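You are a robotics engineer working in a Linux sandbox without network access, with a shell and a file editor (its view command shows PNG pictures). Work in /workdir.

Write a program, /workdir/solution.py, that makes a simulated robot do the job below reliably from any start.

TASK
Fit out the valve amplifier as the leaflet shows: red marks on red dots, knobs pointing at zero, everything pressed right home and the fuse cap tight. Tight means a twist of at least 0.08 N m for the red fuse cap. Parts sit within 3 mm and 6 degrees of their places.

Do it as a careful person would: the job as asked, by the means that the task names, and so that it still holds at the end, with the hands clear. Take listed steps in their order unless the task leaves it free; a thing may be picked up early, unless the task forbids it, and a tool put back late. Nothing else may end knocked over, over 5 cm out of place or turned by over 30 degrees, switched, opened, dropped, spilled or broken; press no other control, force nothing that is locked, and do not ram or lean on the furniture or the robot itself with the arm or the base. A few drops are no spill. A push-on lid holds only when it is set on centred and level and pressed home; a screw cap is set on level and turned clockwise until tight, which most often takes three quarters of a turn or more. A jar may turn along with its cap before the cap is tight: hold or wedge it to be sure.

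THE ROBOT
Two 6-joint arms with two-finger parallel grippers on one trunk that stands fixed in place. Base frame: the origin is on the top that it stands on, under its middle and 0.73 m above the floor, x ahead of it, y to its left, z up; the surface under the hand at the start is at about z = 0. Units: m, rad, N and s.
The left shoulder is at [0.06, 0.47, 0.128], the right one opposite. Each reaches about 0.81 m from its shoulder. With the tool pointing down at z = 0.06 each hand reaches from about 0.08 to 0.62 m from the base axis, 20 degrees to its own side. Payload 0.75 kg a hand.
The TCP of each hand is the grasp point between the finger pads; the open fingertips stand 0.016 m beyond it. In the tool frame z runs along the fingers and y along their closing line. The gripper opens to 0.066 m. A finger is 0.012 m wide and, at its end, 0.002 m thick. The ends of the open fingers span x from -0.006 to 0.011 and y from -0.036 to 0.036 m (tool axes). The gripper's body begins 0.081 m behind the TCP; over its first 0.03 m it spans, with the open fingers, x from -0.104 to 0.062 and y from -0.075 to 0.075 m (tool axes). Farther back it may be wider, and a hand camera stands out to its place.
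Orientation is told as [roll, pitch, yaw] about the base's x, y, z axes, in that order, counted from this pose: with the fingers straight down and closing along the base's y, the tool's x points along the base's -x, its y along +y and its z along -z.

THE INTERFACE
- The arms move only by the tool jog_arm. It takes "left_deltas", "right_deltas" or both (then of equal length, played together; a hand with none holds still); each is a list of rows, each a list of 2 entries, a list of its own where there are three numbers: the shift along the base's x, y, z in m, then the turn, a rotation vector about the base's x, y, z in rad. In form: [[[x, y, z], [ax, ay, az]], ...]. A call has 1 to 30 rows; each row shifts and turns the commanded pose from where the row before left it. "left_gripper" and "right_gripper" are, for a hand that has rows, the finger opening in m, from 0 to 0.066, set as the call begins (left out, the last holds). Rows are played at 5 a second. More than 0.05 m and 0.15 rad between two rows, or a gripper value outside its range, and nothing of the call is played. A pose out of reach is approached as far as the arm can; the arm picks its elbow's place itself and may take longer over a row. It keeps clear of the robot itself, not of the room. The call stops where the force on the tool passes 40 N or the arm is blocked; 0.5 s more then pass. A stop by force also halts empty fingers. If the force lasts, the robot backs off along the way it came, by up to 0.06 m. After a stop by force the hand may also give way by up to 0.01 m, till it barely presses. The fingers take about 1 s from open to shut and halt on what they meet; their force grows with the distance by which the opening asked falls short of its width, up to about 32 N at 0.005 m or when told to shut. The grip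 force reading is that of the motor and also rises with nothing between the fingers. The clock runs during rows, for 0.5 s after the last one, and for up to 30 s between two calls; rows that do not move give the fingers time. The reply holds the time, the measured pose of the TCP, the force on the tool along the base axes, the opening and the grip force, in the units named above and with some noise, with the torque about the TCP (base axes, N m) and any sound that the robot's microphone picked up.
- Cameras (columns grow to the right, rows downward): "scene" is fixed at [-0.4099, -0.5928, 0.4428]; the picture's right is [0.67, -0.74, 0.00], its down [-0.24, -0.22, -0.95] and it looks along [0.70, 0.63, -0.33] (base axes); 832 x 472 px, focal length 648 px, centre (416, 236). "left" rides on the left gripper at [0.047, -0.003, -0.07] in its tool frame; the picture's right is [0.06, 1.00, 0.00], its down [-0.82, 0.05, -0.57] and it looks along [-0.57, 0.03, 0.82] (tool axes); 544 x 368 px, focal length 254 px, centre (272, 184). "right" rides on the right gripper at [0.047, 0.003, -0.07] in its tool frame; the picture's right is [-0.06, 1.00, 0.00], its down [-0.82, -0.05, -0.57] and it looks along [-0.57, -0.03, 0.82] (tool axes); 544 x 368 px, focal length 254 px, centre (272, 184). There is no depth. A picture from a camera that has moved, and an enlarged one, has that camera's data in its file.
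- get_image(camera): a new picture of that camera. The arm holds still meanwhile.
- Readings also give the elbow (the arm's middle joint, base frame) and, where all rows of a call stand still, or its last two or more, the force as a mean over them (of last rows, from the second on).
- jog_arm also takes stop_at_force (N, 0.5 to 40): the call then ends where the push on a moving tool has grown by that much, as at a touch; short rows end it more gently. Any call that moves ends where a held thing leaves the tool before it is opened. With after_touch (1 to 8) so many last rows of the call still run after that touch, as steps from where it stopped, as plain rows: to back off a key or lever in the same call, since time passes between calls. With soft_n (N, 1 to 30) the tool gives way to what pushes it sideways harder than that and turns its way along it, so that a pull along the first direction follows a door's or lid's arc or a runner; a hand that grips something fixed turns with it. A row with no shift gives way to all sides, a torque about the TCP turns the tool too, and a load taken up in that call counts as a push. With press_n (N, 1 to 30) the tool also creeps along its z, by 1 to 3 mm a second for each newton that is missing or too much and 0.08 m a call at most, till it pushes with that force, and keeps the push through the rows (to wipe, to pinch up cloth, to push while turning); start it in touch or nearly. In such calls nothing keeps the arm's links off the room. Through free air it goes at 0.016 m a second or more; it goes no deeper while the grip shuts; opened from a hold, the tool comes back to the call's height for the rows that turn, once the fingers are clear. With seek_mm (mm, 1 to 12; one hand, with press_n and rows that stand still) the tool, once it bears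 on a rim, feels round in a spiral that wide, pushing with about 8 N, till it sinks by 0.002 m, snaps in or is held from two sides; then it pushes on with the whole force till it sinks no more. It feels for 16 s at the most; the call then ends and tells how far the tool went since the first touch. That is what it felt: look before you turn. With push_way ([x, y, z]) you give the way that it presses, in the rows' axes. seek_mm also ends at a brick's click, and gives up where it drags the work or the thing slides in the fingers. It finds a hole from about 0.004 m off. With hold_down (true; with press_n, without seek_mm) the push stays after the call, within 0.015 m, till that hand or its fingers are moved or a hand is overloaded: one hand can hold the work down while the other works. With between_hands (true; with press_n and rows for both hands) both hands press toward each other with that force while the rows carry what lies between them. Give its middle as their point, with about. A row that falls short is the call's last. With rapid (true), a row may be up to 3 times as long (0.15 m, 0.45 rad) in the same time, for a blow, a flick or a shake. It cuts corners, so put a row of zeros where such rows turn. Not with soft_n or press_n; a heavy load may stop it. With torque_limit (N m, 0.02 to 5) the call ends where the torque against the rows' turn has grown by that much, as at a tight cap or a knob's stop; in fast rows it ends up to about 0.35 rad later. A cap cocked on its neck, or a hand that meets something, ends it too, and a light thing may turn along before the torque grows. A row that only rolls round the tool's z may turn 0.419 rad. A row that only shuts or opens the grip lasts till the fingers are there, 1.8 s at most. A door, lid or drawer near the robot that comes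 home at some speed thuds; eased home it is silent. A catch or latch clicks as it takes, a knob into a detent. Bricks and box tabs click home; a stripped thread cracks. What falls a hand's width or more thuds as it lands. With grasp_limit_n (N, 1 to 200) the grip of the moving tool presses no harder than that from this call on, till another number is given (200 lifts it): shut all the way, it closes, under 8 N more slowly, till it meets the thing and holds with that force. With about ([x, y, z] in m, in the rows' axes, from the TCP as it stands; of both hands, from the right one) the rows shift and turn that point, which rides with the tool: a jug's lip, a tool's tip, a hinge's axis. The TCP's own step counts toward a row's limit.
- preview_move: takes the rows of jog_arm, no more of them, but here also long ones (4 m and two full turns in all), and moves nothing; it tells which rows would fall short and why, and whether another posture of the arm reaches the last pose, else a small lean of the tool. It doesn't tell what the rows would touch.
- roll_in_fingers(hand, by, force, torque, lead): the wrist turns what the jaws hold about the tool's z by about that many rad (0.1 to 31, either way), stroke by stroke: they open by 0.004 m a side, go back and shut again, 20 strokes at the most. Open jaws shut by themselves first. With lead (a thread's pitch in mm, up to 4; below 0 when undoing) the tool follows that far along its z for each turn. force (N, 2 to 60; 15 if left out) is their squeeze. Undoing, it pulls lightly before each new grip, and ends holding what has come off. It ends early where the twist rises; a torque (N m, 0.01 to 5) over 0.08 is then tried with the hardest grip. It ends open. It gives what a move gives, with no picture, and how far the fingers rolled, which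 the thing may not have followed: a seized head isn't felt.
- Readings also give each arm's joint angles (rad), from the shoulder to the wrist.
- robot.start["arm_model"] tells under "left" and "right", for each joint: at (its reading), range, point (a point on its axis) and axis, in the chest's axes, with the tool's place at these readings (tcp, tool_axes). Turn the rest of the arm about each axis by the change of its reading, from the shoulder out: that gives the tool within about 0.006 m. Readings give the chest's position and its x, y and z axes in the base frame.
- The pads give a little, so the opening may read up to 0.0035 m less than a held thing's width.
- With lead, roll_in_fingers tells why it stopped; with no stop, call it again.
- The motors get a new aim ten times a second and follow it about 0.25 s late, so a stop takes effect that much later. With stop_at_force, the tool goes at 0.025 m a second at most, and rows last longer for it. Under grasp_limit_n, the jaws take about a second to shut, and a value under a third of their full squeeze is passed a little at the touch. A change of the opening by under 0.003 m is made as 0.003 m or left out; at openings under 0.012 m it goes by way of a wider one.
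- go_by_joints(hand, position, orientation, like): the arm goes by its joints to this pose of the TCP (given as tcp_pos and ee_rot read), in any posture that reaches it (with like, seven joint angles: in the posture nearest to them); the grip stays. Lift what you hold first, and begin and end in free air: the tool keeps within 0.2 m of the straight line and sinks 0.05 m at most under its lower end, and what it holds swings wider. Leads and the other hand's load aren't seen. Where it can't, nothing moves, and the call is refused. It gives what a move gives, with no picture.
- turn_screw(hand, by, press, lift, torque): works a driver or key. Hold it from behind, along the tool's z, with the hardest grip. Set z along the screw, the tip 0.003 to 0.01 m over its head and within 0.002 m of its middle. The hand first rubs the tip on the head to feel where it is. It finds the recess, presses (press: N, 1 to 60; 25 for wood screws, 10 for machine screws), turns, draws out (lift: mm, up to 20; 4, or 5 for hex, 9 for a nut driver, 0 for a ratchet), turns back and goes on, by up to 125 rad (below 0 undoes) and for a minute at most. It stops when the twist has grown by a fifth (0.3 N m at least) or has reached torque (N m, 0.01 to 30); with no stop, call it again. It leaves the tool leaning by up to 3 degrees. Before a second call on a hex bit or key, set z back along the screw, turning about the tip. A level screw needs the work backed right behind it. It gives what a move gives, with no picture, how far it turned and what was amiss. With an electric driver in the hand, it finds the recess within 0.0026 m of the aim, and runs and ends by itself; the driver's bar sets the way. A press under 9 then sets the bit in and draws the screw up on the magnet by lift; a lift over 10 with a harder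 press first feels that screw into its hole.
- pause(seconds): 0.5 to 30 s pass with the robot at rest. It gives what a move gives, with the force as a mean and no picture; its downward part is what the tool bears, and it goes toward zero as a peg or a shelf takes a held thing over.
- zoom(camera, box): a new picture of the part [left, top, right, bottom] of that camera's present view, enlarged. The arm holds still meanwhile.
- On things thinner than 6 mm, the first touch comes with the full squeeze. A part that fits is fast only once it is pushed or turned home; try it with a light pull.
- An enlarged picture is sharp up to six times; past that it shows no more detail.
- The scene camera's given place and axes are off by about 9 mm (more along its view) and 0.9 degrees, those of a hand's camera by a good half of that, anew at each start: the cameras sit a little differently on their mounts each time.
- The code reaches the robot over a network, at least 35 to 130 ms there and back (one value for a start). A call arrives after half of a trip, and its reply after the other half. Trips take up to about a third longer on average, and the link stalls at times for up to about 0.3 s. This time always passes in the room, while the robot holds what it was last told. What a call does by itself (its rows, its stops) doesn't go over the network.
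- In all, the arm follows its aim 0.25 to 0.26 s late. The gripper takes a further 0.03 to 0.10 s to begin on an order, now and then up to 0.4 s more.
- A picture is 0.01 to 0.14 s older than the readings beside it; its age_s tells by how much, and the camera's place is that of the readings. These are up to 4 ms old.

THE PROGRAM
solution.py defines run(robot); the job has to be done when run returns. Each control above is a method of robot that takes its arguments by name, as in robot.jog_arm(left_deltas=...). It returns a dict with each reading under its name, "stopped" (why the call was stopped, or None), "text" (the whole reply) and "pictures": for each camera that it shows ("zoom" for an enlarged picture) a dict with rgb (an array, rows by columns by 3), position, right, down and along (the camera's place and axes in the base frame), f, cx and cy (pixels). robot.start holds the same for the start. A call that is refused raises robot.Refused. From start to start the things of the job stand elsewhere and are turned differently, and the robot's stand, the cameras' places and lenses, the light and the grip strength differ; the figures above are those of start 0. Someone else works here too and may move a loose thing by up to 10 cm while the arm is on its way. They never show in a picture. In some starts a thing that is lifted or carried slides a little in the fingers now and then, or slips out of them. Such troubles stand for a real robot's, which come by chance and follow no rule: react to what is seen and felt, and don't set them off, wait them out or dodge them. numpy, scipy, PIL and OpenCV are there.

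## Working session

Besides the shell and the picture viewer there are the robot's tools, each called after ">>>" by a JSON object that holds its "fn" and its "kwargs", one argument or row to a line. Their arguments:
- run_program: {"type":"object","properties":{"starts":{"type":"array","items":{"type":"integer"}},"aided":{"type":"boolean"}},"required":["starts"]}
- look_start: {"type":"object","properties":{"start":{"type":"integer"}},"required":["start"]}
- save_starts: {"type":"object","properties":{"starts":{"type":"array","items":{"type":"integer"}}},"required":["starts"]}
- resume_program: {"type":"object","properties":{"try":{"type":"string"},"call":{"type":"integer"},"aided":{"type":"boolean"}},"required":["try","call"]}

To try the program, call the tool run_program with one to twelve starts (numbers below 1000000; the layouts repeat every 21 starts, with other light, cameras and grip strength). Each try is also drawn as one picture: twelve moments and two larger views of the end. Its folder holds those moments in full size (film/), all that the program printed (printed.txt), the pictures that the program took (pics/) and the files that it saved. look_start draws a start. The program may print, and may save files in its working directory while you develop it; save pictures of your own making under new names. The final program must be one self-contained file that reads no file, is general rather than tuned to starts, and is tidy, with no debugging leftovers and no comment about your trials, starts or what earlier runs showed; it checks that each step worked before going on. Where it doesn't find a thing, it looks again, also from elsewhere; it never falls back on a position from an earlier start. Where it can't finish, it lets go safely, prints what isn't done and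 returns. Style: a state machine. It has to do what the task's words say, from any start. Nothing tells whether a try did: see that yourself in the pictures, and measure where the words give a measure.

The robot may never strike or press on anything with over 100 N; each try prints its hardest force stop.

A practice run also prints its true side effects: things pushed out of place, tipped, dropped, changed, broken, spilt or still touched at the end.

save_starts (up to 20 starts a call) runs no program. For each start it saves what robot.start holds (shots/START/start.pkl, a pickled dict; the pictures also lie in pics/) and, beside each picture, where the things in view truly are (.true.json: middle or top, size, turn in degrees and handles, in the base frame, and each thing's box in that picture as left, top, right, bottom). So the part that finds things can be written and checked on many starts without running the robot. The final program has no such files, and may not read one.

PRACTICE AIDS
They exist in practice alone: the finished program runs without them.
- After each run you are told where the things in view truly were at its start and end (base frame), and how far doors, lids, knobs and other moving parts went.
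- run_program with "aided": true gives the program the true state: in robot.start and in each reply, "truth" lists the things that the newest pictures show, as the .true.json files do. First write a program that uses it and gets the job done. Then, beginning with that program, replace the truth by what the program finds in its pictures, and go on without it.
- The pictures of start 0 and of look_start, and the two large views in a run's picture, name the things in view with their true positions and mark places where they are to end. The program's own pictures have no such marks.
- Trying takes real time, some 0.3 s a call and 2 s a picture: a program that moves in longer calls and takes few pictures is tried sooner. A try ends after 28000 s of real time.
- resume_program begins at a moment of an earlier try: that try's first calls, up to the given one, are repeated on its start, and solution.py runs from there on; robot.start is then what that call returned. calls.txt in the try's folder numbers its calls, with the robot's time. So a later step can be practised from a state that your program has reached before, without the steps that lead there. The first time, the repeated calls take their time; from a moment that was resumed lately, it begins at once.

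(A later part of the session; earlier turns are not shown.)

```bash
cd /workdir; cat src/56_fitting.py src/58_things.py src/60_looking.py
```

```text
# ------------------------------------------------------------------------------------------------
# Fitting a shape's outlines to the edges in pictures
# ------------------------------------------------------------------------------------------------

CLEAR_EDGE = 0.12


@dataclass
class Outline:
    """Points on the outlines of pieces: in the room, in the picture, and their outward normals."""
    points: np.ndarray
    pixels: np.ndarray
    normals: np.ndarray
    owners: np.ndarray


def outline(view, pieces, pose, spacing, hiders=None, floor=-1.0):
    """The outlines that the view can show of the pieces, but for what lies below the floor."""
    camera = inverse(pose) @ view.pose
    points, normals, owners = [], [], []
    for index, piece in enumerate(pieces):
        ring = cv2.convexHull(view.project(piece.corners, camera).astype(np.float32), returnPoints=False).ravel()
        ring = np.append(ring, ring[0])
        rays = (piece.corners[ring] - place(camera)) @ camera[:3, :3]
        sides = np.cross(rays[1:], rays[:-1])
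        run = np.concatenate([[0], np.cumsum(2 * length(sides) / length(rays[1:] + rays[:-1]) + 1e-9)])
        count = max(4, int(run[-1] / spacing))
        marks = (np.arange(count) + 0.5) * run[-1] / count
        side = np.searchsorted(run, marks) - 1
        share = ((marks - run[side]) / (run[side + 1] - run[side]))[:, None]
        points.append(piece.corners[ring[side]] * (1 - share) + piece.corners[ring[side + 1]] * share)
        normals.append(unit(sides[side, :2]))
        owners.append(np.full(count, index))
    points, normals, owners = np.vstack(points), np.vstack(normals), np.concatenate(owners)
    placed = moved(pose, points)
    pixels = view.project(placed)
    seen = view.shows(pixels) & (placed[:, 2] > floor)
    solid = np.array([piece.make == "solid" for piece in pieces])[owners]
    for piece in pieces if hiders is None else hiders:
        exposed = seen & solid if piece.make == "glass" else seen
        if piece.make != "flat" and exposed.any():
            seen[exposed] = ~piece.hides(place(camera), points[exposed])
    return Outline(placed[seen], pixels[seen], normals[seen], owners[seen])


def contrast(pieces, owners, drops):
    """How well the changes of log colour from inside to outside (n x ... x 3) suit each piece's look."""
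    weights = np.float32([LOOKS[piece.look] or (0, 0, 0) for piece in pieces])[owners]
    weights = weights.reshape(len(owners), *[1] * (drops.ndim - 2), 3)
    return np.where(weights.any(-1), (drops * weights).sum(-1), length(drops) * 0.7)


def edge_candidates(view, pieces, line, reach):
    """For each outline point the strongest few edges across it: their distances (m) and strengths."""
    scale = view.focal / np.maximum((line.points - place(view.pose)) @ view.pose[:3, 2], 0.02)
    step = max(0.7, np.median(scale) * reach / 14)
    count = max(int(np.median(scale) * reach / step), 1) + 4
    steps = np.arange(-count, count + 1) * step
    across = line.pixels[:, None] + steps[:, None] * line.normals[:, None]
    along = line.normals[:, None, ::-1] * [-1, 1] * np.maximum(1, 0.4 * MM * scale)[:, None, None]
    profile = sum(sample(view.logs(step * 0.7), across + k * along) for k in (-1, 0, 1)) / 3
    drops = (profile[:, :-4] + 2 * profile[:, 1:-3] - 2 * profile[:, 3:-1] - profile[:, 4:]) / 3
    response = contrast(pieces, line.owners, drops) * view.shows_well(across[:, 2:-2])
    before, at, after = response[:, :-2], response[:, 1:-1], response[:, 2:]
    strength = np.where((at > before) & (at >= after) & (at > 0), at ** 2 / (at ** 2 + CLEAR_EDGE ** 2), 0)
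    offsets = (steps[3:-3] + peak_offset(before, at, after) * step) / scale[:, None]
    best = np.argsort(-strength, 1)[:, :5]
    return np.take_along_axis(offsets, best, 1), np.take_along_axis(strength, best, 1), scale


@dataclass
class Fit:
    """A fitted pose; support tells for each piece what share of its outline lay on edges."""
    pose: np.ndarray
    score: float = 0.0
    support: np.ndarray = None
    amount: np.ndarray = None
    drift: np.ndarray = None


def fit_outlines(views, pieces, pose, frame, doubt, reaches, floor=-1.0, start=None, play=np.zeros((3, 3))):
    """Fits the pieces to the views' edges.

    The pose is what is expected, within doubt (six numbers, in the frame); the search begins at
    start, or there, and reaches less far in each round. All views but the first may have drifted
    together, by about the play's columns.
    """
    x, doubt = np.zeros(9), np.array([*doubt, 1, 1, 1])
    if start is not None:
        x[:6] = numbers(inverse(frame) @ start @ inverse(pose) @ frame)
    weights = np.array([piece.weight for piece in pieces])
    spacing = max(1.2 * MM, length(np.ptp(np.vstack([piece.corners for piece in pieces]), axis=0)) / 60)
    for reach in reaches:
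        current = frame @ motion(x)
        rows = []
        for index, view in enumerate(views):
            view = view.taken_from(shift(play @ x[6:]) @ view.pose) if index else view
            line = outline(view, pieces, current @ inverse(frame) @ pose, spacing, floor=floor)
            if len(line.owners) >= 4:
                offsets, strengths, scale = edge_candidates(view, pieces, line, reach)
                local = moved(inverse(current), line.points)
                nudged = [view.project(moved(frame @ motion(x[:6] + 1e-5 * nudge), local)) for nudge in np.eye(6)]
                slopes = np.einsum("knd,nd->nk", nudged - line.pixels, line.normals) / 1e-5 / scale[:, None]
                slopes = np.hstack([slopes, -slopes[:, :3] @ frame[:3, :3].T @ play * (index > 0)])
                rows.append((offsets, strengths, slopes, line.owners, np.maximum(0.2 * MM, 0.6 / scale)))
        if not rows:
            return Fit(pose, 0.0, np.zeros(len(pieces)), np.zeros(len(pieces)), np.zeros(3))
        offsets, strengths, slopes, owners, noise = map(np.concatenate, zip(*rows))
        change = np.zeros(9)
        for share in np.geomspace(1 / 2, 1 / 6, 8):
            blur = np.maximum(noise, reach * share)
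            belief = strengths * np.exp(-0.5 * ((offsets - (slopes @ change)[:, None]) / blur[:, None]) ** 2)
            total = belief.sum(1) + 1e-9
            trust = 0.3 * weights[owners] * total / (total + 0.15) / blur ** 2
            normal = slopes.T @ (slopes * trust[:, None]) + np.diag(1 / doubt ** 2)
            change = np.linalg.solve(normal, slopes.T @ (trust * (belief * offsets).sum(1) / total) - x / doubt ** 2)
        x = x + change
    misses = (offsets - (slopes @ change)[:, None]) / (1.6 * noise[:, None])
    hits = (strengths * np.exp(-0.5 * misses ** 2)).max(1)
    amount = np.bincount(owners, minlength=len(pieces)) * spacing
    support = np.bincount(owners, hits, len(pieces)) * spacing / (amount + 1e-9)
    score = (support * amount) @ weights / (amount @ weights)
    return Fit(frame @ motion(x) @ inverse(frame) @ pose, score, support, amount, play @ x[6:])


def scan_outline(view, pieces, poses, shifts, cell, hiders=None, floor=-1.0, spacing=None):
    """How strongly edges support each pose moved by each shift: poses by shifts, in metres of outline."""
    weights = np.array([piece.weight for piece in pieces])
    spacing = spacing or 1.5 * cell
    scale = view.focal / length(place(poses[0]) - place(view.pose))
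    step = max(1.0, 0.7 * cell * scale)
    logs = view.logs(0.6 * step)
    scores = np.zeros((len(poses), len(shifts)))
    for index, pose in enumerate(poses):
        line = outline(view, pieces, pose, spacing, hiders, floor)
        if len(line.owners):
            pixels = view.project(line.points[:, None] + shifts)
            normals = step * line.normals[:, None]
            drop = contrast(pieces, line.owners, sample(logs, pixels - normals) - sample(logs, pixels + normals))
            gain = drop * np.abs(drop) / (drop ** 2 + CLEAR_EDGE ** 2) * view.shows_well(pixels)
            scores[index] = spacing * weights[line.owners] @ (np.maximum(gain, -0.3) - 0.15)
    return scores


def best_turn(views, shape, pose, floor=-1.0, turns=circle(72)):
    """The pose turned about its own z so that the marks fit best."""
    poses = pose @ turn("z", turns)
    scores = sum(scan_outline(view, shape.marks, poses, np.zeros((1, 3)), 0.8 * MM, shape.pieces, floor)[:, 0]
                 for view in views)
    return poses[scores.argmax()]
# ------------------------------------------------------------------------------------------------
# The kinds of things, how they rest and how they are held
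# ------------------------------------------------------------------------------------------------

@dataclass
class Stance:
    """A way to rest: the pose over the point of the table under the middle, and the turns that look unlike.

    Below the floor the thing is hidden in a block. The odds are less than one for a rare stance.
    """
    pose: np.ndarray
    turns: np.ndarray
    floor: float
    odds: float


def stance(shape, leaning=0.0, turns=(0.0,), lowest=0.0, floor=-1.0, odds=1.0, axis="x"):
    pose = turn(axis, leaning * DEG) @ shift(-shape.middle * UP)
    return Stance(shift(UP * (lowest - moved(pose, shape.corners)[:, 2].min())) @ pose, np.array(turns), floor, odds)


@dataclass
class Hold:
    """A grip across the z axis, in mm: its height, how far the TCP stands back, the thing's width.

    The fingertips stay above the lowest height.
    """
    height: float
    back: float
    width: float
    azimuth: float = 0.0
    cost: float = 0.0
    lowest: float = -99.0


@dataclass(eq=False)
class Kind:
    """A kind of thing.

    perches: further stances, on or against the block or the chassis, in which it may end when it falls
    spot: the look and the radius of the patch by which it is noticed from afar
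    depth: the way from its first touch at its place till it is home
    stop: the height over home at which the hand's push ends; below zero for a part that snaps in
    push: the most force that it gets on that way
    headroom: how far over its place it is brought first
    side_view: how far from its axis the holding hand's camera has to be to see it well
    swing: how far it may swing between the pads from one look to the next
    sides: from how many sides round its z axis it can be gripped in the same way
    """
    name: str
    shape: Shape
    solids: list
    stances: list
    spot: tuple
    holds: list = field(default_factory=list)
    perches: list = field(default_factory=list)
    depth: float = 0.0
    stop: float = -3 * MM
    push: float = 0.0
    headroom: float = 0.03
    side_view: float = 1e-6
    swing: float = 0.1
    sides: int = 24

    @cached_property
    def balls(self):
        return np.vstack([solid.balls() for solid in self.solids])

    @cached_property
    def tips(self):
        """The lowest points of a part, which meet its place first."""
        corners = self.shape.corners
        return corners[corners[:, 2] < corners[:, 2].min() + 0.1 * MM]

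    @cached_property
    def size(self):
        return length(np.ptp(self.shape.corners, axis=0))


def plug_in(name, shape, radius, top, leaning, look, holds):
    stances = [stance(shape, lowest=BLOCK_TOP - 16 * MM, floor=BLOCK_TOP - 0.5 * MM), stance(shape, leaning, circle(36))]
    holds = [Hold(height, back, width, cost=cost + (back / 13) ** 2 / 2, lowest=lowest)
             for height, width, cost, lowest in holds for back in (0, 6, 10)]
    perches = [stance(shape, angle, circle(24), lowest, odds=0.85) for lowest, angles in
               ((0.0, (45, 70, 110, 135)), (BLOCK_TOP, (70, 90, 110)), (PLATE, (75, 90, 105))) for angle in angles]
    return Kind(name, shape, [cylinder(radius, 0, top), cylinder(0.011, -0.016, 0)], stances, (look, 0.02), holds, perches,
                depth=16 * MM, push=29.0, side_view=0.06)


def knob(name, shape, radius):
    holds = [Hold(height, back, 2 * radius, cost=cost, lowest=3)
             for height, back, cost in ((12, 8, 0.0), (13, 10, 0.2), (15, 11, 0.5))]
    return Kind(name, shape, [cylinder(radius * MM, 0, 0.019)], [stance(shape)], ("bright", radius * MM), holds,
                depth=10 * MM, push=29.0, swing=0.05)


SMALL_VALVE = plug_in("small valve", SMALL_VALVE_SHAPE, 0.015, 0.073, 91, "dark",
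                      [(40, 28, 0, 22), (53, 28, 0.2, 22), (61, 28, 1.5, 22)])
LARGE_VALVE = plug_in("large valve", LARGE_VALVE_SHAPE, 0.0194, 0.091, 86, "dark", [(54, 38.8, 0, 22), (10, 30.6, 2, -99)])
CAPACITOR = plug_in("capacitor", CAPACITOR_SHAPE, 0.0168, 0.062, 90, "blue", [(24, 33.6, 0.4, 12), (33, 33.6, 0, 12), (46, 33.6, 0.2, 12)])
FUSE = Kind("fuse", FUSE_SHAPE, [cylinder(3.2 * MM, 0, 0.032)],
            [stance(FUSE_SHAPE, lowest=5 * MM, floor=FUSE_BLOCK_TOP), stance(FUSE_SHAPE, 90, circle(36)[:18], odds=0.5),
             stance(FUSE_SHAPE, odds=0.4)],
            ("bright", 0.005), [Hold(27, 11, 6.3)], depth=22 * MM, stop=9 * MM, push=5.0, side_view=0.08, swing=0.03)
CAP = Kind("fuse cap", CAP_SHAPE, [cylinder(0.011, 0, 0.022)], [stance(CAP_SHAPE)], ("red", 0.011),
           [Hold(14, 6, 21.6)], depth=6 * MM, stop=MM, push=5.0, swing=0.02)
LARGE_KNOB, SMALL_KNOB = knob("large knob", LARGE_KNOB_SHAPE, 15.8), knob("small knob", SMALL_KNOB_SHAPE, 10.8)
GUARD = Kind("guard", GUARD_SHAPE, [box([-0.081, -0.032, -0.011], [0.081, 0.032, 0.1065]),
                                    box([-0.024, -0.006, 0.1065], [0.024, 0.006, 0.132])],
             [stance(GUARD_SHAPE, 0, circle(48)[:24]), stance(GUARD_SHAPE, 90, circle(48)),
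              stance(GUARD_SHAPE, 90, circle(48), odds=0.8, axis="y")], ("dark", 0.05),
             [Hold(125, 4, 12), Hold(125, 5, 48, 90 * DEG, cost=0.5)], depth=11 * MM, push=31.0, headroom=0.1, sides=2)
VALVE_BLOCK = Kind("valve block", VALVE_BLOCK_SHAPE, [box([-0.062, -0.062, 0], [0.062, 0.062, BLOCK_TOP])],
                   [stance(VALVE_BLOCK_SHAPE, 0, circle(48)[:12])], ("wood", 0.06))
FUSE_BLOCK = Kind("fuse block", FUSE_BLOCK_SHAPE, [box([-0.02, -0.02, 0], [0.02, 0.02, FUSE_BLOCK_TOP])],
                  [stance(FUSE_BLOCK_SHAPE, 0, circle(32)[:8])], ("wood", 0.02))
LEAFLET = Kind("leaflet", LEAFLET_SHAPE,
               [box([-0.215, -0.1, -0.01], [0.215, 0.1, 0.012]),
                box([-0.215, 0, -0.2], [0.215, 0.332, 0.005]).at(shift([0, -0.096, 0]) @ turn("x", 54 * DEG))],
               [stance(LEAFLET_SHAPE, 0, DEG * np.arange(-110, -69, 2.0), 2 * MM)], ("bright", 0.1))
CAMERA_ON_TOOL = np.array([0.047, 0.0, -0.07])
FINGERTIP = MM * np.array([[-4, 0, 16], [9, 0, 16]])
PLUG_INS = SMALL_VALVE, LARGE_VALVE, CAPACITOR
LOOK_ALIKES = {SMALL_VALVE: LARGE_VALVE, LARGE_VALVE: SMALL_VALVE, SMALL_KNOB: LARGE_KNOB, LARGE_KNOB: SMALL_KNOB}


def holes_for(kind, things):
    """The mouths of the blocks' holes in which a kind of part can stand."""
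    block, holes = (FUSE_BLOCK, [UP * FUSE_BLOCK_TOP]) if kind is FUSE else (VALVE_BLOCK, BLOCK_HOLES)
    return [hole for thing in things if thing.kind is block for hole in moved(flattened(thing.pose), holes)]


@dataclass(eq=False)
class Thing:
    """A thing in the room. It has a home, in the chassis frame, once it is fitted; its turn is that about its z."""
    kind: Kind
    pose: np.ndarray
    home: np.ndarray = None
    turn_known: bool = False

    @property
    def middle(self):
        return place(self.pose, self.kind.shape.middle)

    @property
    def perched(self):
        """Whether it lies higher than it would on the table."""
        return bool(self.kind.perches) and not upright(self.pose) and self.middle[2] > 0.023

    @property
    def solids(self):
        return [solid.at(self.pose) for solid in self.kind.solids]

    @property
    def bodies(self):
        """The corners of each piece that can hide something."""
        return [moved(self.pose, piece.corners) for piece in self.kind.shape.body]


@dataclass
class Step:
    """A part and its place in the chassis frame; the turns are those that will do there."""
    kind: Kind
    home: np.ndarray
    turns: np.ndarray = field(default_factory=lambda: np.zeros(1))

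    @property
    def homes(self):
        return self.home @ turn("z", self.turns)


STEPS = [Step(SMALL_VALVE, shift([*VALVE_SOCKETS[0], SOCKET_TOP])),
         Step(SMALL_VALVE, shift([*VALVE_SOCKETS[1], SOCKET_TOP])),
         Step(LARGE_VALVE, shift([*VALVE_SOCKETS[2], SOCKET_TOP])),
         Step(CAPACITOR, shift([*CAPACITOR_SOCKET, SOCKET_TOP])),
         Step(FUSE, shift([*FUSE_HOLDER, PLATE - 11 * MM]), circle(24)),
         Step(CAP, shift([*FUSE_HOLDER, PLATE + 5 * MM]), circle(24)),
         Step(LARGE_KNOB, shift([*SHAFTS[0], PLATE + 2 * MM])),
         Step(SMALL_KNOB, shift([*SHAFTS[1], PLATE + 2 * MM])),
         Step(GUARD, shift([*JACKS.mean(0), PLATE + MM]), circle(2))]


@dataclass
class Grip:
    """The tool's pose in a thing's frame, the open fingers' least gap, the thing's width, and its place along the pads."""
    pose: np.ndarray
    gap: float
    cost: float
    width: float = 0.0
    back: float = 0.0
    lost: bool = False


def grips_at(kind, hold):
    """The grips of a hold that keep the hand clear of the part.

    A grip costs more if it leans, or if the hand's camera would see the part only from its end.
    """
    tilt, gap = DEG * np.arange(-135, 136, 7.5), hold.width * MM + 0.009
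    poses = shift(UP * hold.height * MM) @ pointing(hold.azimuth, tilt, 0) @ shift(-UP * hold.back * MM)
    costs = hold.cost + 0.6 * (tilt / (45 * DEG)) ** 2
    costs += 4 * np.maximum(1 - length(place(poses, CAMERA_ON_TOOL)[:, :2]) / kind.side_view, 0).clip(max=0.5)
    room = clearance(*placed_balls(poses, gripper_balls(gap + 0.008)), kind.solids)
    good = (room > 2 * MM) & (moved(poses, FINGERTIP)[..., 2].min(1) > hold.lowest * MM)
    return [Grip(pose, gap, cost, hold.width * MM, hold.back * MM) for pose, cost in zip(poses[good], costs[good])]


def rim_grips():
    """Grips on the edge of the guard's roof, by which it can be turned round while it lies on its side."""
    along, tilt, roll = grid([-0.03, 0, 0.03], DEG * np.arange(-45, 46, 15), circle(2))
    edges = shift(np.outer(along, [1, 0, 0]) + MM * np.array([0, 28, 105.5])) @ turn("x", -90 * DEG)
    costs = 2 + 30 * np.abs(along) + 0.6 * (tilt / (45 * DEG)) ** 2
    return [Grip(pose, 0.013, cost, 2 * MM, 8 * MM)
            for pose, cost in zip(edges @ pointing(0, tilt, roll) @ shift(-UP * 8 * MM), costs)]


@cache
def grips_for(kind):
    """All grips on a kind of part: those from one side, then the same from each other side."""
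    grips = [grip for hold in kind.holds for grip in grips_at(kind, hold)] + (rim_grips() if kind is GUARD else [])
    return [replace(grip, pose=side @ grip.pose) for side in turn("z", circle(kind.sides)) for grip in grips]


def presses_for(kind):
    """The poses in which the fingertips, nearly shut, bear on the top of a part."""
    azimuth, tilt, roll = grid(circle(8), DEG * np.array([0, 10, 20, 30]), circle(12))
    poses = shift(UP * kind.shape.corners[:, 2].max()) @ pointing(azimuth, tilt, roll) @ shift(-FINGERTIP.mean(0))
    return [Grip(pose, 4 * MM, (angle / (15 * DEG)) ** 2) for pose, angle in zip(poses, tilt)]
# ------------------------------------------------------------------------------------------------
# Where to look from, and finding out how the arms and cameras truly sit
# ------------------------------------------------------------------------------------------------

# Things are looked at this far above the picture's middle, where the fingers are not in the way.
SIGHT_LINE = turn("x", 23 * DEG)


def vantages(arm, target, distances, tilts, azimuths=circle(12), rolls=circle(12)):
    """Postures in reach that look at the target, with the distance, tilt and azimuth of each."""
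    distance, tilt, azimuth, roll = grid(distances, tilts, azimuths, rolls)
    cameras = (shift(target) @ pointing(azimuth, tilt, roll) @ shift(-distance[:, None] * UP)
               @ inverse(SIGHT_LINE))
    joints = arm.solve(cameras @ inverse(arm.mount), margin=0.06)
    good = np.isfinite(joints[:, 0])
    return joints[good], distance[good], tilt[good], azimuth[good]


def in_sight(arm, joints, points):
    """For each posture, which points show in the picture beside the open fingers."""
    local = moved(inverse(tool_pose(arm.side, joints) @ arm.mount), points)
    across, down = np.moveaxis(local[..., :2] / np.maximum(local[..., 2:], 1e-3), -1, 0)
    inside = (np.abs(across) < 0.98) & (np.abs(down) < 0.67)
    return inside & ((down < -0.24) | (np.abs(across - 0.04) < 0.26 + 0.3 * np.maximum(down, 0)))


def calibrate(arms, sightings, chassis):
    """Fits the joints' offsets and the cameras' mounts to sightings of the chassis.

    A sighting is a view and the camera's pose in the chassis frame. The chassis lies flat on the
    table and stays put from one sighting to the next, but for a jump when someone moves it.
    Returns how far each sighting disagrees, in mm.
    """
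    mounts = [arm.given_mount for arm in arms]
    owners = np.array([arms.index(view.arm) for view, _ in sightings])
    motors = np.array([view.motors for view, _ in sightings])
    seen = inverse(np.array([camera for _, camera in sightings])) @ shift(UP * PLATE)
    level = shift(UP * PLATE)
    weights = np.array([1, 1, 1, 0.25, 0.25, 0.25]) / MM
    spread = np.tile([0.05, 0.02, 0.02, 0.06, 0.04, 0.06, 0.004, 0.004, 0.008, 0.012, 0.012, 0.012], len(arms))

    def plates(x):
        poses = np.empty_like(seen)
        for index, (arm, own) in enumerate(zip(arms, x.reshape(-1, 12))):
            mine = owners == index
            poses[mine] = tool_pose(arm.side, motors[mine] + own[:6]) @ mounts[index] @ motion(own[6:]) @ seen[mine]
        return inverse(chassis @ level) @ poses

    def misses(x, scale):
        errors = numbers(plates(x)) * weights
        groups = [errors[:, 2:5]] + [(errors[step:] - errors[:-step])[:, [0, 1, 5]] / 2 for step in (1, 2, 3)]
        softened = [group / (1 + (group ** 2).sum(1, keepdims=True) / scale ** 2) ** 0.45 for group in groups]
        return np.concatenate([group.ravel() / 0.4 for group in softened] + [x / spread])

    x = np.zeros(12 * len(arms))
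    for scale in (30, 8, 3, 1.5):
        x = least_squares(misses, x, x_scale=spread, args=(scale,), method="lm").x
    for arm, mount, own in zip(arms, mounts, x.reshape(-1, 12)):
        arm.offsets, arm.mount = own[:6], mount @ motion(own[6:])
    return length((numbers(plates(x)) * weights)[:, 2:5])
```

```bash
cd /workdir; cat src/62_examining.py src/64_finding.py src/70_cell.py
```

```text
# ------------------------------------------------------------------------------------------------
# Fitting things at rest and things in a hand
# ------------------------------------------------------------------------------------------------

FAINT_FIT, GOOD_FIT, FAIR_FIT, PLAIN_FIT = 0.18, 0.3, 0.35, 0.5
WIDE_REACHES = 5 * MM, 3 * MM, 1.5 * MM, MM


def floor_under(thing):
    """The height below which a thing that stands in a block is hidden."""
    return thing.kind.stances[0].floor if upright(thing.pose) and thing.pose[2, 3] > 2.5 * MM else -1.0


def fit_resting(views, thing, reaches, slack=0.01, marks=False):
    """Fits a thing that rests as before, up to about the slack from where it was."""
    shape = thing.kind.shape
    if upright(thing.pose):
        frame, tumble = on_table(*thing.middle[:2], heading(thing.pose), thing.middle[2]), (0.01, 0.01)
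    else:
        frame = on_table(*thing.middle[:2], np.arctan2(thing.pose[1, 2], thing.pose[0, 2]), thing.middle[2])
        tumble = (0.15 if marks else 0.005, 8 * slack if thing.perched else 0.015)
    spin = 0.2 if marks or not upright(thing.pose) or len(thing.kind.stances[0].turns) > 1 else 1e-4
    return fit_outlines(views, shape.pieces if marks else shape.body, thing.pose, frame,
                        [slack, slack, slack if thing.perched else 1.2 * MM, *tumble, spin], reaches, floor_under(thing))


def find_near(views, kind, point, radius, stances=None, cell=2 * MM):
    """The best fit of a thing of that kind, resting in any way, within the radius of the point."""
    steps = np.arange(-round(radius / cell), round(radius / cell) + 1) * cell
    shifts = plane(steps, steps, 0.0).reshape(-1, 3)
    fits = []
    for rest in stances or kind.stances:
        poses = on_table(point[0], point[1], rest.turns) @ rest.pose
        scores = sum(scan_outline(view, kind.shape.body, poses, shifts, cell, floor=rest.floor,
                                  spacing=max(1.5 * cell, kind.size / 30)) for view in views)
        best_pose, best_shift = np.unravel_index(scores.argmax(), scores.shape)
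        guess = Thing(kind, shift(shifts[best_shift]) @ poses[best_pose])
        fits.append((fit_resting(views, guess, (2.5 * cell, 3 * MM, 1.5 * MM)), rest.odds))
    return max(fits, key=lambda entry: entry[0].score * entry[1])[0]


def fit_in_block(view, fuse):
    """Fits the fuse where its block holds it; by itself it shows too little, since it mirrors the wood."""
    block = find_near([view], FUSE_BLOCK, fuse.middle, 0.02)
    pose = shift(place(block.pose @ FUSE.stances[0].pose) - place(fuse.pose)) @ fuse.pose
    fit = fit_resting([view], Thing(FUSE, pose), (1.2 * MM, MM), 0.4 * MM)
    return fit if block.score > GOOD_FIT else block


def find_holder(view, expected, radius):
    """The fit of the fuse holder on the plate, within the radius of the expected pose."""
    steps = np.arange(-radius, radius + MM / 2, MM)
    shifts = plane(steps, steps, 0.0).reshape(-1, 3) @ expected[:3, :3].T
    start = shift(shifts[scan_outline(view, HOLDER_SHAPE.body, expected[None], shifts, MM).argmax()]) @ expected
    return fit_outlines([view], HOLDER_SHAPE.body, expected, expected, [radius, radius, 0.7 * MM, 1e-4, 1e-4, 1e-4],
                        (2 * MM, 1.2 * MM), start=start)


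def mark_shown(view, fit, shape):
    """Whether the fit found the mark that tells a part's turn: by its edges, or as redder than beside it."""
    index = len(shape.body)
    line = shape.marks[0].corners.mean(0) + np.outer(np.linspace(-4, 4, 9), UP * MM)
    colours = sample(view.logs(0.7), view.project(moved(fit.pose @ turn("z", np.array([0, -0.35, 0.35])), line)))
    on, *beside = np.median(colours[..., 0] - colours[..., 1], 1)
    return fit.amount[index] > 0.012 and (fit.support[index] > 0.5 or on - min(beside) > 0.3)


def pivot(thing, grip):
    """The frame between the pads that hold a part: y across them and z along the part."""
    frame = thing.pose @ grip.pose @ shift(UP * grip.back)
    frame[:3, 0] = unit(np.cross(frame[:3, 1], thing.pose[:3, 2] - 1e-3 * frame[:3, 2]))
    frame[:3, 2] = np.cross(frame[:3, 0], frame[:3, 1])
    return frame


def likely_errors(kind):
    """Poses in a part's frame to begin fits from, where its edges could be taken for each other."""
    if kind is FUSE:
        return shift(np.outer([0, -5, 5], UP * MM))
    return turn("z", DEG * np.array([0, -7, 7] if kind.shape.marks else [0]))


def best_fit(fits):
    return max(fits, key=lambda fit: fit.score)


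def fit_held(views, thing, grip, reaches, slack=1.0, starts=(np.eye(4),), **options):
    """Fits a part that the fingers hold; it can slide and swing between the pads, and roll a little."""
    roll = 0.15 if thing.kind.shape.marks else 0.015
    doubt = [4 * MM * slack, 1.5 * MM, 5 * MM * slack, 0.015, thing.kind.swing * slack, roll]
    return best_fit(fit_outlines(views, thing.kind.shape.pieces, thing.pose, pivot(thing, grip), doubt, reaches,
                                 start=thing.pose @ start, **options) for start in starts)


def search_held(view, thing, grip):
    """Fits a part that may have slid or swung far between the pads."""
    frame, cell = pivot(thing, grip), 2 * MM
    poses = frame @ turn("y", DEG * np.arange(-120, 121, 6)) @ inverse(frame) @ thing.pose
    along, aside = grid(np.arange(-9, 10) * cell, np.arange(-9, 10) * cell)
    shifts = np.outer(along, frame[:3, 2]) + np.outer(aside, frame[:3, 0])
    scores = scan_outline(view, thing.kind.shape.body, poses, shifts, cell, spacing=thing.kind.size / 30)
    best_pose, best_shift = np.unravel_index(scores.argmax(), scores.shape)
    guess = Thing(thing.kind, shift(shifts[best_shift]) @ poses[best_pose])
    return fit_held([view], guess, replace(grip, pose=inverse(guess.pose) @ view.tool), WIDE_REACHES)
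# ------------------------------------------------------------------------------------------------
# Finding things anywhere on the table: spots of the right colour and size, then fits of the shape
# ------------------------------------------------------------------------------------------------

MAP_CELL = 4 * MM
MAP_XS, MAP_YS = np.arange(-0.04, 0.66, MAP_CELL), np.arange(-0.54, 0.54, MAP_CELL)
# What there is to find, look-alikes together. The leaflet leans on a board at the table's far side.
INVENTORY = [(LEAFLET,), (GUARD,), (VALVE_BLOCK,), (FUSE_BLOCK,), (CAPACITOR,), (CAP,),
             (LARGE_KNOB, SMALL_KNOB), (SMALL_VALVE, SMALL_VALVE, LARGE_VALVE), (FUSE,)]
FAR_SIDE = np.array([[0.6, y, 0] for y in (0.05, -0.15, 0.25)])


def seen_from_above(view, height):
    """The view's log colours on a level map, less the table's, and where the map is seen."""
    pixels = view.project(plane(MAP_XS, MAP_YS, height))
    logs, shown = sample(view.logs(1.2), pixels), view.shows_well(pixels)
    table = np.median(logs[shown], axis=0) if shown.any() else 0
    return (logs - table) * shown[..., None], np.float32(shown)


def likely_spots(views, look, radius, height, count):
    """The points at that height round which a patch of that radius has the look most."""
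    total, weight = 0.0, 0.5
    for view in views:
        logs, shown = seen_from_above(view, height)
        channel = logs @ np.float32(LOOKS[look])
        (inner, cover), (outer, wide_cover) = ([cv2.GaussianBlur(image, (0, 0), share * radius / MAP_CELL)
                                                for image in (channel, shown)] for share in (0.6, 1.6))
        total = total + inner - cover * outer / (wide_cover + 1e-6)
        weight = weight + cover
    response = total / weight
    peaks = (response == cv2.dilate(response, np.ones((int(radius / MAP_CELL) * 2 + 3,) * 2))) & (response > 0.05)
    return plane(MAP_XS, MAP_YS, height)[peaks][np.argsort(-response[peaks])[:count]]


def shares_shown(views, thing):
    points = moved(thing.pose, thing.kind.balls[:, :3])
    return np.array([view.shows_well(view.project(points)).mean() for view in views])


def best_views(views, thing):
    """The views that show most of a thing."""
    shares = shares_shown(views, thing)
    ranks = shares - 0.3 * np.array([length(place(view.pose) - thing.middle) for view in views])
    count, least = (len(views), 0.02) if thing.kind is LEAFLET else (3, max(0.6 * shares.max(), 0.1))
    return [views[index] for index in np.argsort(-ranks)[:count] if shares[index] > least]


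def rescored(views, kind, fit, odds=1.0):
    """The fit, scored in each view by itself, since the views do not quite agree. It counts less if half hidden."""
    thing = Thing(kind, fit.pose)
    if fit.score <= FAINT_FIT or kind is LEAFLET:
        return fit
    fits = [fit_resting([view], thing, (2.5 * MM, 1.5 * MM), 2 * MM) for view in views]
    score = np.average([each.score for each in fits], weights=[each.amount.sum() + 1e-9 for each in fits])
    return Fit(fit.pose, score * odds * min(0.4 + shares_shown(views, thing).max(), 1))


def candidates(views, bare_views, kind, things, earlier):
    """Yields fits of a kind of thing wherever there may be one: where one was, in a block, or at a likely spot."""
    for thing in earlier:
        if thing.kind is kind:
            near = best_views(views if floor_under(thing) > 0 else bare_views, thing)
            yield rescored(near, kind, fit_resting(near, thing, WIDE_REACHES[:3])) if near else Fit(thing.pose, FAIR_FIT)
    guesses = []
    for rest in kind.stances:
        if rest.floor > 0:
            guesses += [(0, hole, rest, 4 * MM, views) for hole in holes_for(kind, things)]
        else:
            height, count = place(rest.pose, kind.shape.middle)[2], int(np.clip(1.2 / kind.size, 4, 26))
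            spots = FAR_SIDE if kind is LEAFLET else likely_spots(bare_views, *kind.spot, height, count)
            guesses += [(rank, spot, rest, 0.008 + kind.size / 4, bare_views) for rank, spot in enumerate(spots)]
    for _, point, rest, radius, usable in sorted(guesses, key=lambda guess: guess[0]):
        near = best_views(usable, Thing(kind, on_table(*point[:2], 0) @ rest.pose))
        if near:
            yield rescored(near, kind, find_near(near, kind, point, radius, [rest], max(2.5 * MM, radius / 12)), rest.odds)


def identify(kinds, finder, refuted):
    """Finds one thing, with its score, for each of some kinds that may look alike, each at a place of its own.

    finder(kind) yields fits. A fit counts less where a close look has refuted such a thing.
    """
    places, options = [], {}
    for kind in dict.fromkeys(kinds):
        for fit in finder(kind):
            middle = Thing(kind, fit.pose).middle
            fit.score *= 0.6 ** sum(wrong.kind is kind and length(wrong.middle - middle) < kind.size / 3 for wrong in refuted)
            index = next((i for i, other in enumerate(places) if length(other - middle) < kind.size / 3), len(places))
            places += [middle] * (index == len(places))
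            options[kind, index] = max(options.get((kind, index), fit), fit, key=lambda option: option.score)
            if len(kinds) == 1 and kind is not LEAFLET and fit.score > PLAIN_FIT:
                break
    fits = [[options.get((kind, index), Fit(None)) for index in range(len(places))] for kind in kinds]
    scores = np.reshape([[fit.score for fit in row] for row in fits], (len(kinds), len(places)))
    trace("identify", kinds=kinds, scores=scores, places=places)
    return [(Thing(kinds[row], fits[row][column].pose), scores[row, column])
            for row, column in zip(*linear_sum_assignment(scores, True))]


def disc_on_map(breadth):
    return cv2.getStructuringElement(cv2.MORPH_ELLIPSE, (round(breadth / MAP_CELL),) * 2)


def find_clutter(views):
    """Boxes round what stands out from the table in all views; what is broad is taken to be tall.

    What is dark right beside the things that the views leave out is their shadow.
    """
    maps = [seen_from_above(view, 0.008) for view in views]
    count = sum(shown for _, shown in maps)
    sunny = cv2.erode(np.uint8(count > 0), disc_on_map(0.044)) > 0
    votes = 0
    for logs, shown in maps:
        grey = logs.mean(-1).clip(min=-0.3)
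        blurred, cover = (cv2.GaussianBlur(image, (0, 0), 0.03 / MAP_CELL) for image in (grey, shown))
        light = np.maximum(logs.max(-1) - 0.15, grey - blurred / (cover + 1e-6))
        votes = votes + shown * ((light > 0.2) | (logs.min(-1) < -0.65) & sunny)
    occupied, solids = np.uint8(votes > 0.6 * count), []
    for breadth, height in ((0.012, 0.035), (0.06, 0.15)):
        patches = cv2.morphologyEx(occupied, cv2.MORPH_OPEN, disc_on_map(breadth), borderValue=0)
        for contour in cv2.findContours(patches, cv2.RETR_EXTERNAL, cv2.CHAIN_APPROX_SIMPLE)[0]:
            middle, sides, angle = cv2.minAreaRect(contour)
            x, y = np.array([MAP_XS[0], MAP_YS[0]]) + MAP_CELL * np.array(middle)
            solids.append(Solid(on_table(x, y, angle * DEG), (*(MAP_CELL * (np.array(sides) + 1) / 2), height)))
    return solids


def take_stock(views, known, earlier, refuted):
    """The things that the views show beside the known ones, and boxes round whatever else is there.

    A part that shows but faintly is listed too, since it gets a close look before it is taken.
    """
    things, bare_views = list(known), views
    for group in INVENTORY:
        kinds = list(group)
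        for thing in known:
            if thing.kind in kinds:
                kinds.remove(thing.kind)
        finder = partial(candidates, views, bare_views, things=things, earlier=earlier)
        found = identify(kinds, finder, refuted) if kinds else []
        plain = [solid.corners for thing, score in found if score >= FAIR_FIT for solid in thing.solids]
        bare_views = [view.without(plain) for view in bare_views]
        things += [thing for thing, score in found if score >= (FAINT_FIT if thing.kind.holds else FAIR_FIT)]
    return things, find_clutter(bare_views)
# ------------------------------------------------------------------------------------------------
# The work cell: both arms and what is known about the things round them
# ------------------------------------------------------------------------------------------------

UNSURVEYED = [box([-0.1, -0.7, 0], [0.8, 0.7, 0.15]), box([0.52, -0.25, 0], [0.8, 0.36, 0.27])]


class Cell:
    """With unrest above zero, choices stray from the cheapest, so that a new try differs from the last."""

    def __init__(self, robot):
        self.link = Link(robot)
        self.arms = [Arm(self.link, name) for name in SIDES]
        self.chassis = None
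        self.things, self.refuted = [], []
        self.clutter = UNSURVEYED
        self.random = np.random.default_rng(0)
        self.unrest = 0.0

    def varied(self, costs):
        return costs + self.unrest * self.random.random(np.shape(costs))

    def other(self, arm):
        return self.arms[1 - self.arms.index(arm)]

    def nearest(self, point):
        return min(self.arms, key=lambda arm: length(point - shoulder_of(arm.side)))

    @property
    def holder(self):
        return next((arm for arm in self.arms if arm.held), None)

    @property
    def fitted(self):
        return [thing for thing in self.things if thing.home is not None]

    @property
    def in_hand(self):
        return [arm.carried() for arm in self.arms if arm.held]

    def loose(self, kind):
        return [thing for thing in self.things if thing.kind is kind and thing.home is None]

    def refute(self, thing):
        """Forgets a thing that is not where it was; returns the setback that this is."""
        self.things.remove(thing)
        self.refuted.append(thing)
        return Missing(thing.kind)

    def set_chassis(self, pose):
        self.chassis = flattened(pose)
        for thing in self.fitted:
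            thing.pose = self.chassis @ thing.home

    # Free space

    def furniture(self, but=None):
        """The solids that stand on the table."""
        held = [arm.held for arm in self.arms]
        solids = [solid for thing in self.things if thing is not but and thing not in held for solid in thing.solids]
        if self.chassis is not None:
            solids += [solid.at(self.chassis) for solid in CHASSIS_SOLIDS]
        return [*solids, *ROBOT_BODY, *WORK_LIMITS, *self.clutter]

    def solids(self, arm):
        other = self.other(arm)
        carried = other.carried().solids if other.held else []
        return [TABLE, *self.furniture(), *arm_solids(other, other.joints), *carried]

    def room(self, arm):
        """How far the arm and its load are from everything else."""
        return arm_clearance(arm, arm.joints[None], self.solids(arm), arm.gap, arm.load)[0]

    def free_gap(self, arm, thing, tools, least, most):
        """The widest gap of the fingers that keeps them clear of all but the thing at the tool poses."""
        def room(gap):
            return np.array([arm_clearance(arm, arm.reach(tools), solids, gap) for solids in (self.furniture(thing), [TABLE])])

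        needed = np.minimum(room(least) - 0.5 * MM, 4 * MM)
        return next((gap for gap in np.arange(min(most, WIDE_OPEN), least, -3.5 * MM) if np.all(room(gap) > needed)), least)

    def go(self, arm, goal, gap=None, more=()):
        """Takes the arm through free space to the goal joints."""
        width = arm.gap if gap is None else max(gap, arm.gap)
        for path, pace in routes(arm, goal, [*self.solids(arm), *more], width, arm.load, self.random):
            if arm.can_follow(path):
                return arm.follow(path, min(pace, 0.7 if arm.held else 1.0), gap)
        arm.refused.append(goal)
        raise NoWay(f"no free way for the {arm.name} arm")

    def go_to_best(self, arm, postures, costs, more=(), margin=0.025):
        """Goes to the cheapest free posture that there is a way to; returns its index."""
        order = np.argsort(self.varied(costs))
        gap = None if arm.held else WIDE_OPEN
        solids = [*self.solids(arm), *more]
        free = (index for batch in np.array_split(order, len(order) // 60 + 1)
                for index in batch[arm_clearance(arm, postures[batch], solids, gap or arm.gap, arm.load) > margin])
        for index in itertools.islice((index for index in free if arm.leeway(postures[index]) > 0), 5):
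            try:
                self.go(arm, postures[index], gap)
                return index
            except NoWay:
                continue
        raise NoWay(f"no free posture for the {arm.name} arm")

    def park(self, arm):
        rest = np.array([0.15 * -arm.side, -0.6, 1.85, 0, 1.7, 0]) + arm.offsets
        if np.abs(arm.joints - rest)[:3].max() > 0.1:
            self.go(arm, rest)

    # Looking round

    def sees(self, arm, joints, points, but=None, more=()):
        """For each posture, which of the points show in the picture with nothing in front of them."""
        eyes, which = np.unique(place(tool_pose(arm.side, joints) @ arm.mount).round(3), axis=0, return_inverse=True)
        steps = np.geomspace(0.008, 0.2, 18)[:, None]
        rays = points[:, None] + unit(eyes[:, None] - points)[:, :, None] * steps
        clear = clearance(rays, np.zeros(len(steps)), [*self.furniture(but), *more]) > 0
        return clear[which.ravel()] & in_sight(arm, joints, points)

    def find_chassis(self, arm, doubt):
        """Looks where the chassis was, then over the middle of the table, till it shows."""
        places = [(0.34, 0.0), (0.42, 0.05), (0.25, 0.0), (0.34, 0.15), (0.34, -0.15)]
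        for x, y in places if self.chassis is None else [self.chassis[:2, 3], *places]:
            joints, _, tilt, _ = vantages(arm, [x, y, PLATE], [0.36], DEG * np.array([10, 20, 30]))
            area = plane(x + np.linspace(-0.15, 0.15, 5), y + np.linspace(-0.2, 0.2, 5), PLATE).reshape(-1, 3)
            costs = 0.1 * travel(arm.joints, joints) + tilt - 3 * in_sight(arm, joints, area).mean(1)
            self.go_to_best(arm, joints, costs, UNSURVEYED)
            chassis, seen = search_chassis(arm.look(), doubt, self.chassis)
            if len(seen) >= 6:
                chassis, seen = search_chassis(arm.look(moved(chassis, SPOT_PLACES), 0.02), doubt, chassis)
            trace("chassis", count=len(seen), chassis=chassis, arm=arm)
            if len(seen) >= 14:
                return self.set_chassis(chassis)
        raise Setback("the chassis is nowhere to be seen")

    def sight_chassis(self, arm, wanted=9):
        """Sightings of the chassis from postures as unlike each other as can be."""
        joints, *_ = vantages(arm, place(self.chassis, [-0.035, 0, PLATE]), [0.25, 0.31, 0.38],
                              DEG * np.array([8, 20, 32, 42]), circle(16), circle(16))
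        shown = in_sight(arm, joints, moved(self.chassis, SPOT_PLACES)).mean(1)
        sightings, visited = [], [arm.joints]
        for _ in range(2 * wanted):
            novelty = np.min([length((joints - other) * [3, 2, 2, 2, 2, 0.5]) for other in visited], 0)
            costs = 0.15 * travel(arm.joints, joints) - novelty + 6 * np.maximum(0.85 - shown, 0)
            visited.append(joints[self.go_to_best(arm, joints, costs)])
            view = arm.look(moved(self.chassis, SPOT_PLACES), 0.045)
            found, seen = search_chassis(view, UNCALIBRATED)
            if len(seen) >= 20:
                sightings.append((view, inverse(found) @ view.pose))
                self.set_chassis(found)
            if len(sightings) == wanted:
                return sightings
        raise Setback(f"the {arm.name} camera saw the chassis too seldom")

    def calibrate(self):
        sightings = []
        for arm in self.arms:
            self.park(self.other(arm))
            self.find_chassis(arm, UNCALIBRATED)
            sightings += self.sight_chassis(arm)
        errors = calibrate(self.arms, sightings, self.chassis)
        trace("calibrated", errors=errors.round(1))
        if np.percentile(errors, 75) > 2.0:
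            raise Setback("the sightings of the chassis disagree")
        view, camera = sightings[-1]
        arm = view.arm
        self.set_chassis(tool_pose(arm.side, view.motors + arm.offsets) @ arm.mount @ inverse(camera))

    def overviews(self, arm):
        """Views that together cover the arm's half of the table, with all that is known left out."""
        cells = plane(np.arange(0.0, 0.58, 0.03), arm.side * np.arange(-0.06, 0.5, 0.03), 0.02).reshape(-1, 3)
        cells = cells[np.min([solid.distance(cells) for solid in ROBOT_BODY], 0) > 0]
        targets = plane([0.08, 0.2, 0.32, 0.44, 0.52], arm.side * np.array([0.05, 0.2, 0.35]), 0.0).reshape(-1, 3)
        targets[:, :2] += min(self.unrest, 0.04) * self.random.normal(size=(len(targets), 2))
        joints = np.vstack([vantages(arm, target, [0.36], DEG * np.array([5, 18, 30]), circle(6))[0] for target in targets])
        sight = place(tool_pose(arm.side, joints) @ arm.mount)[:, None] - cells
        covers = in_sight(arm, joints, cells) & (unit(sight)[..., 2] > np.cos(42 * DEG))
        other = self.other(arm)
        known = [*ROBOT_BODY, *(solid.at(self.chassis) for solid in CHASSIS_SOLIDS), *arm_solids(other, other.joints),
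                 *(solid for thing in self.fitted for solid in thing.solids)]
        need, views = np.ones(len(cells)), []
        while (need == 1).mean() > 0.02 and len(views) < 8:
            index = self.go_to_best(arm, joints, 3 * travel(arm.joints, joints) - covers @ need)
            loads = [solid for thing in self.in_hand for solid in thing.solids]
            views.append(arm.look().without([solid.corners for solid in known + loads]))
            need[covers[index]] *= 0.15
        return views

    def survey(self):
        """Finds anew all that is loose on the table."""
        self.clutter, views = UNSURVEYED, []
        for arm in self.arms:
            self.park(self.other(arm))
            views += self.overviews(arm)
        known = self.fitted + self.in_hand
        earlier = [thing for thing in self.things if thing not in known]
        self.things, self.clutter = take_stock(views, known, earlier, self.refuted)
        trace("survey", views=views, cell=self)
```

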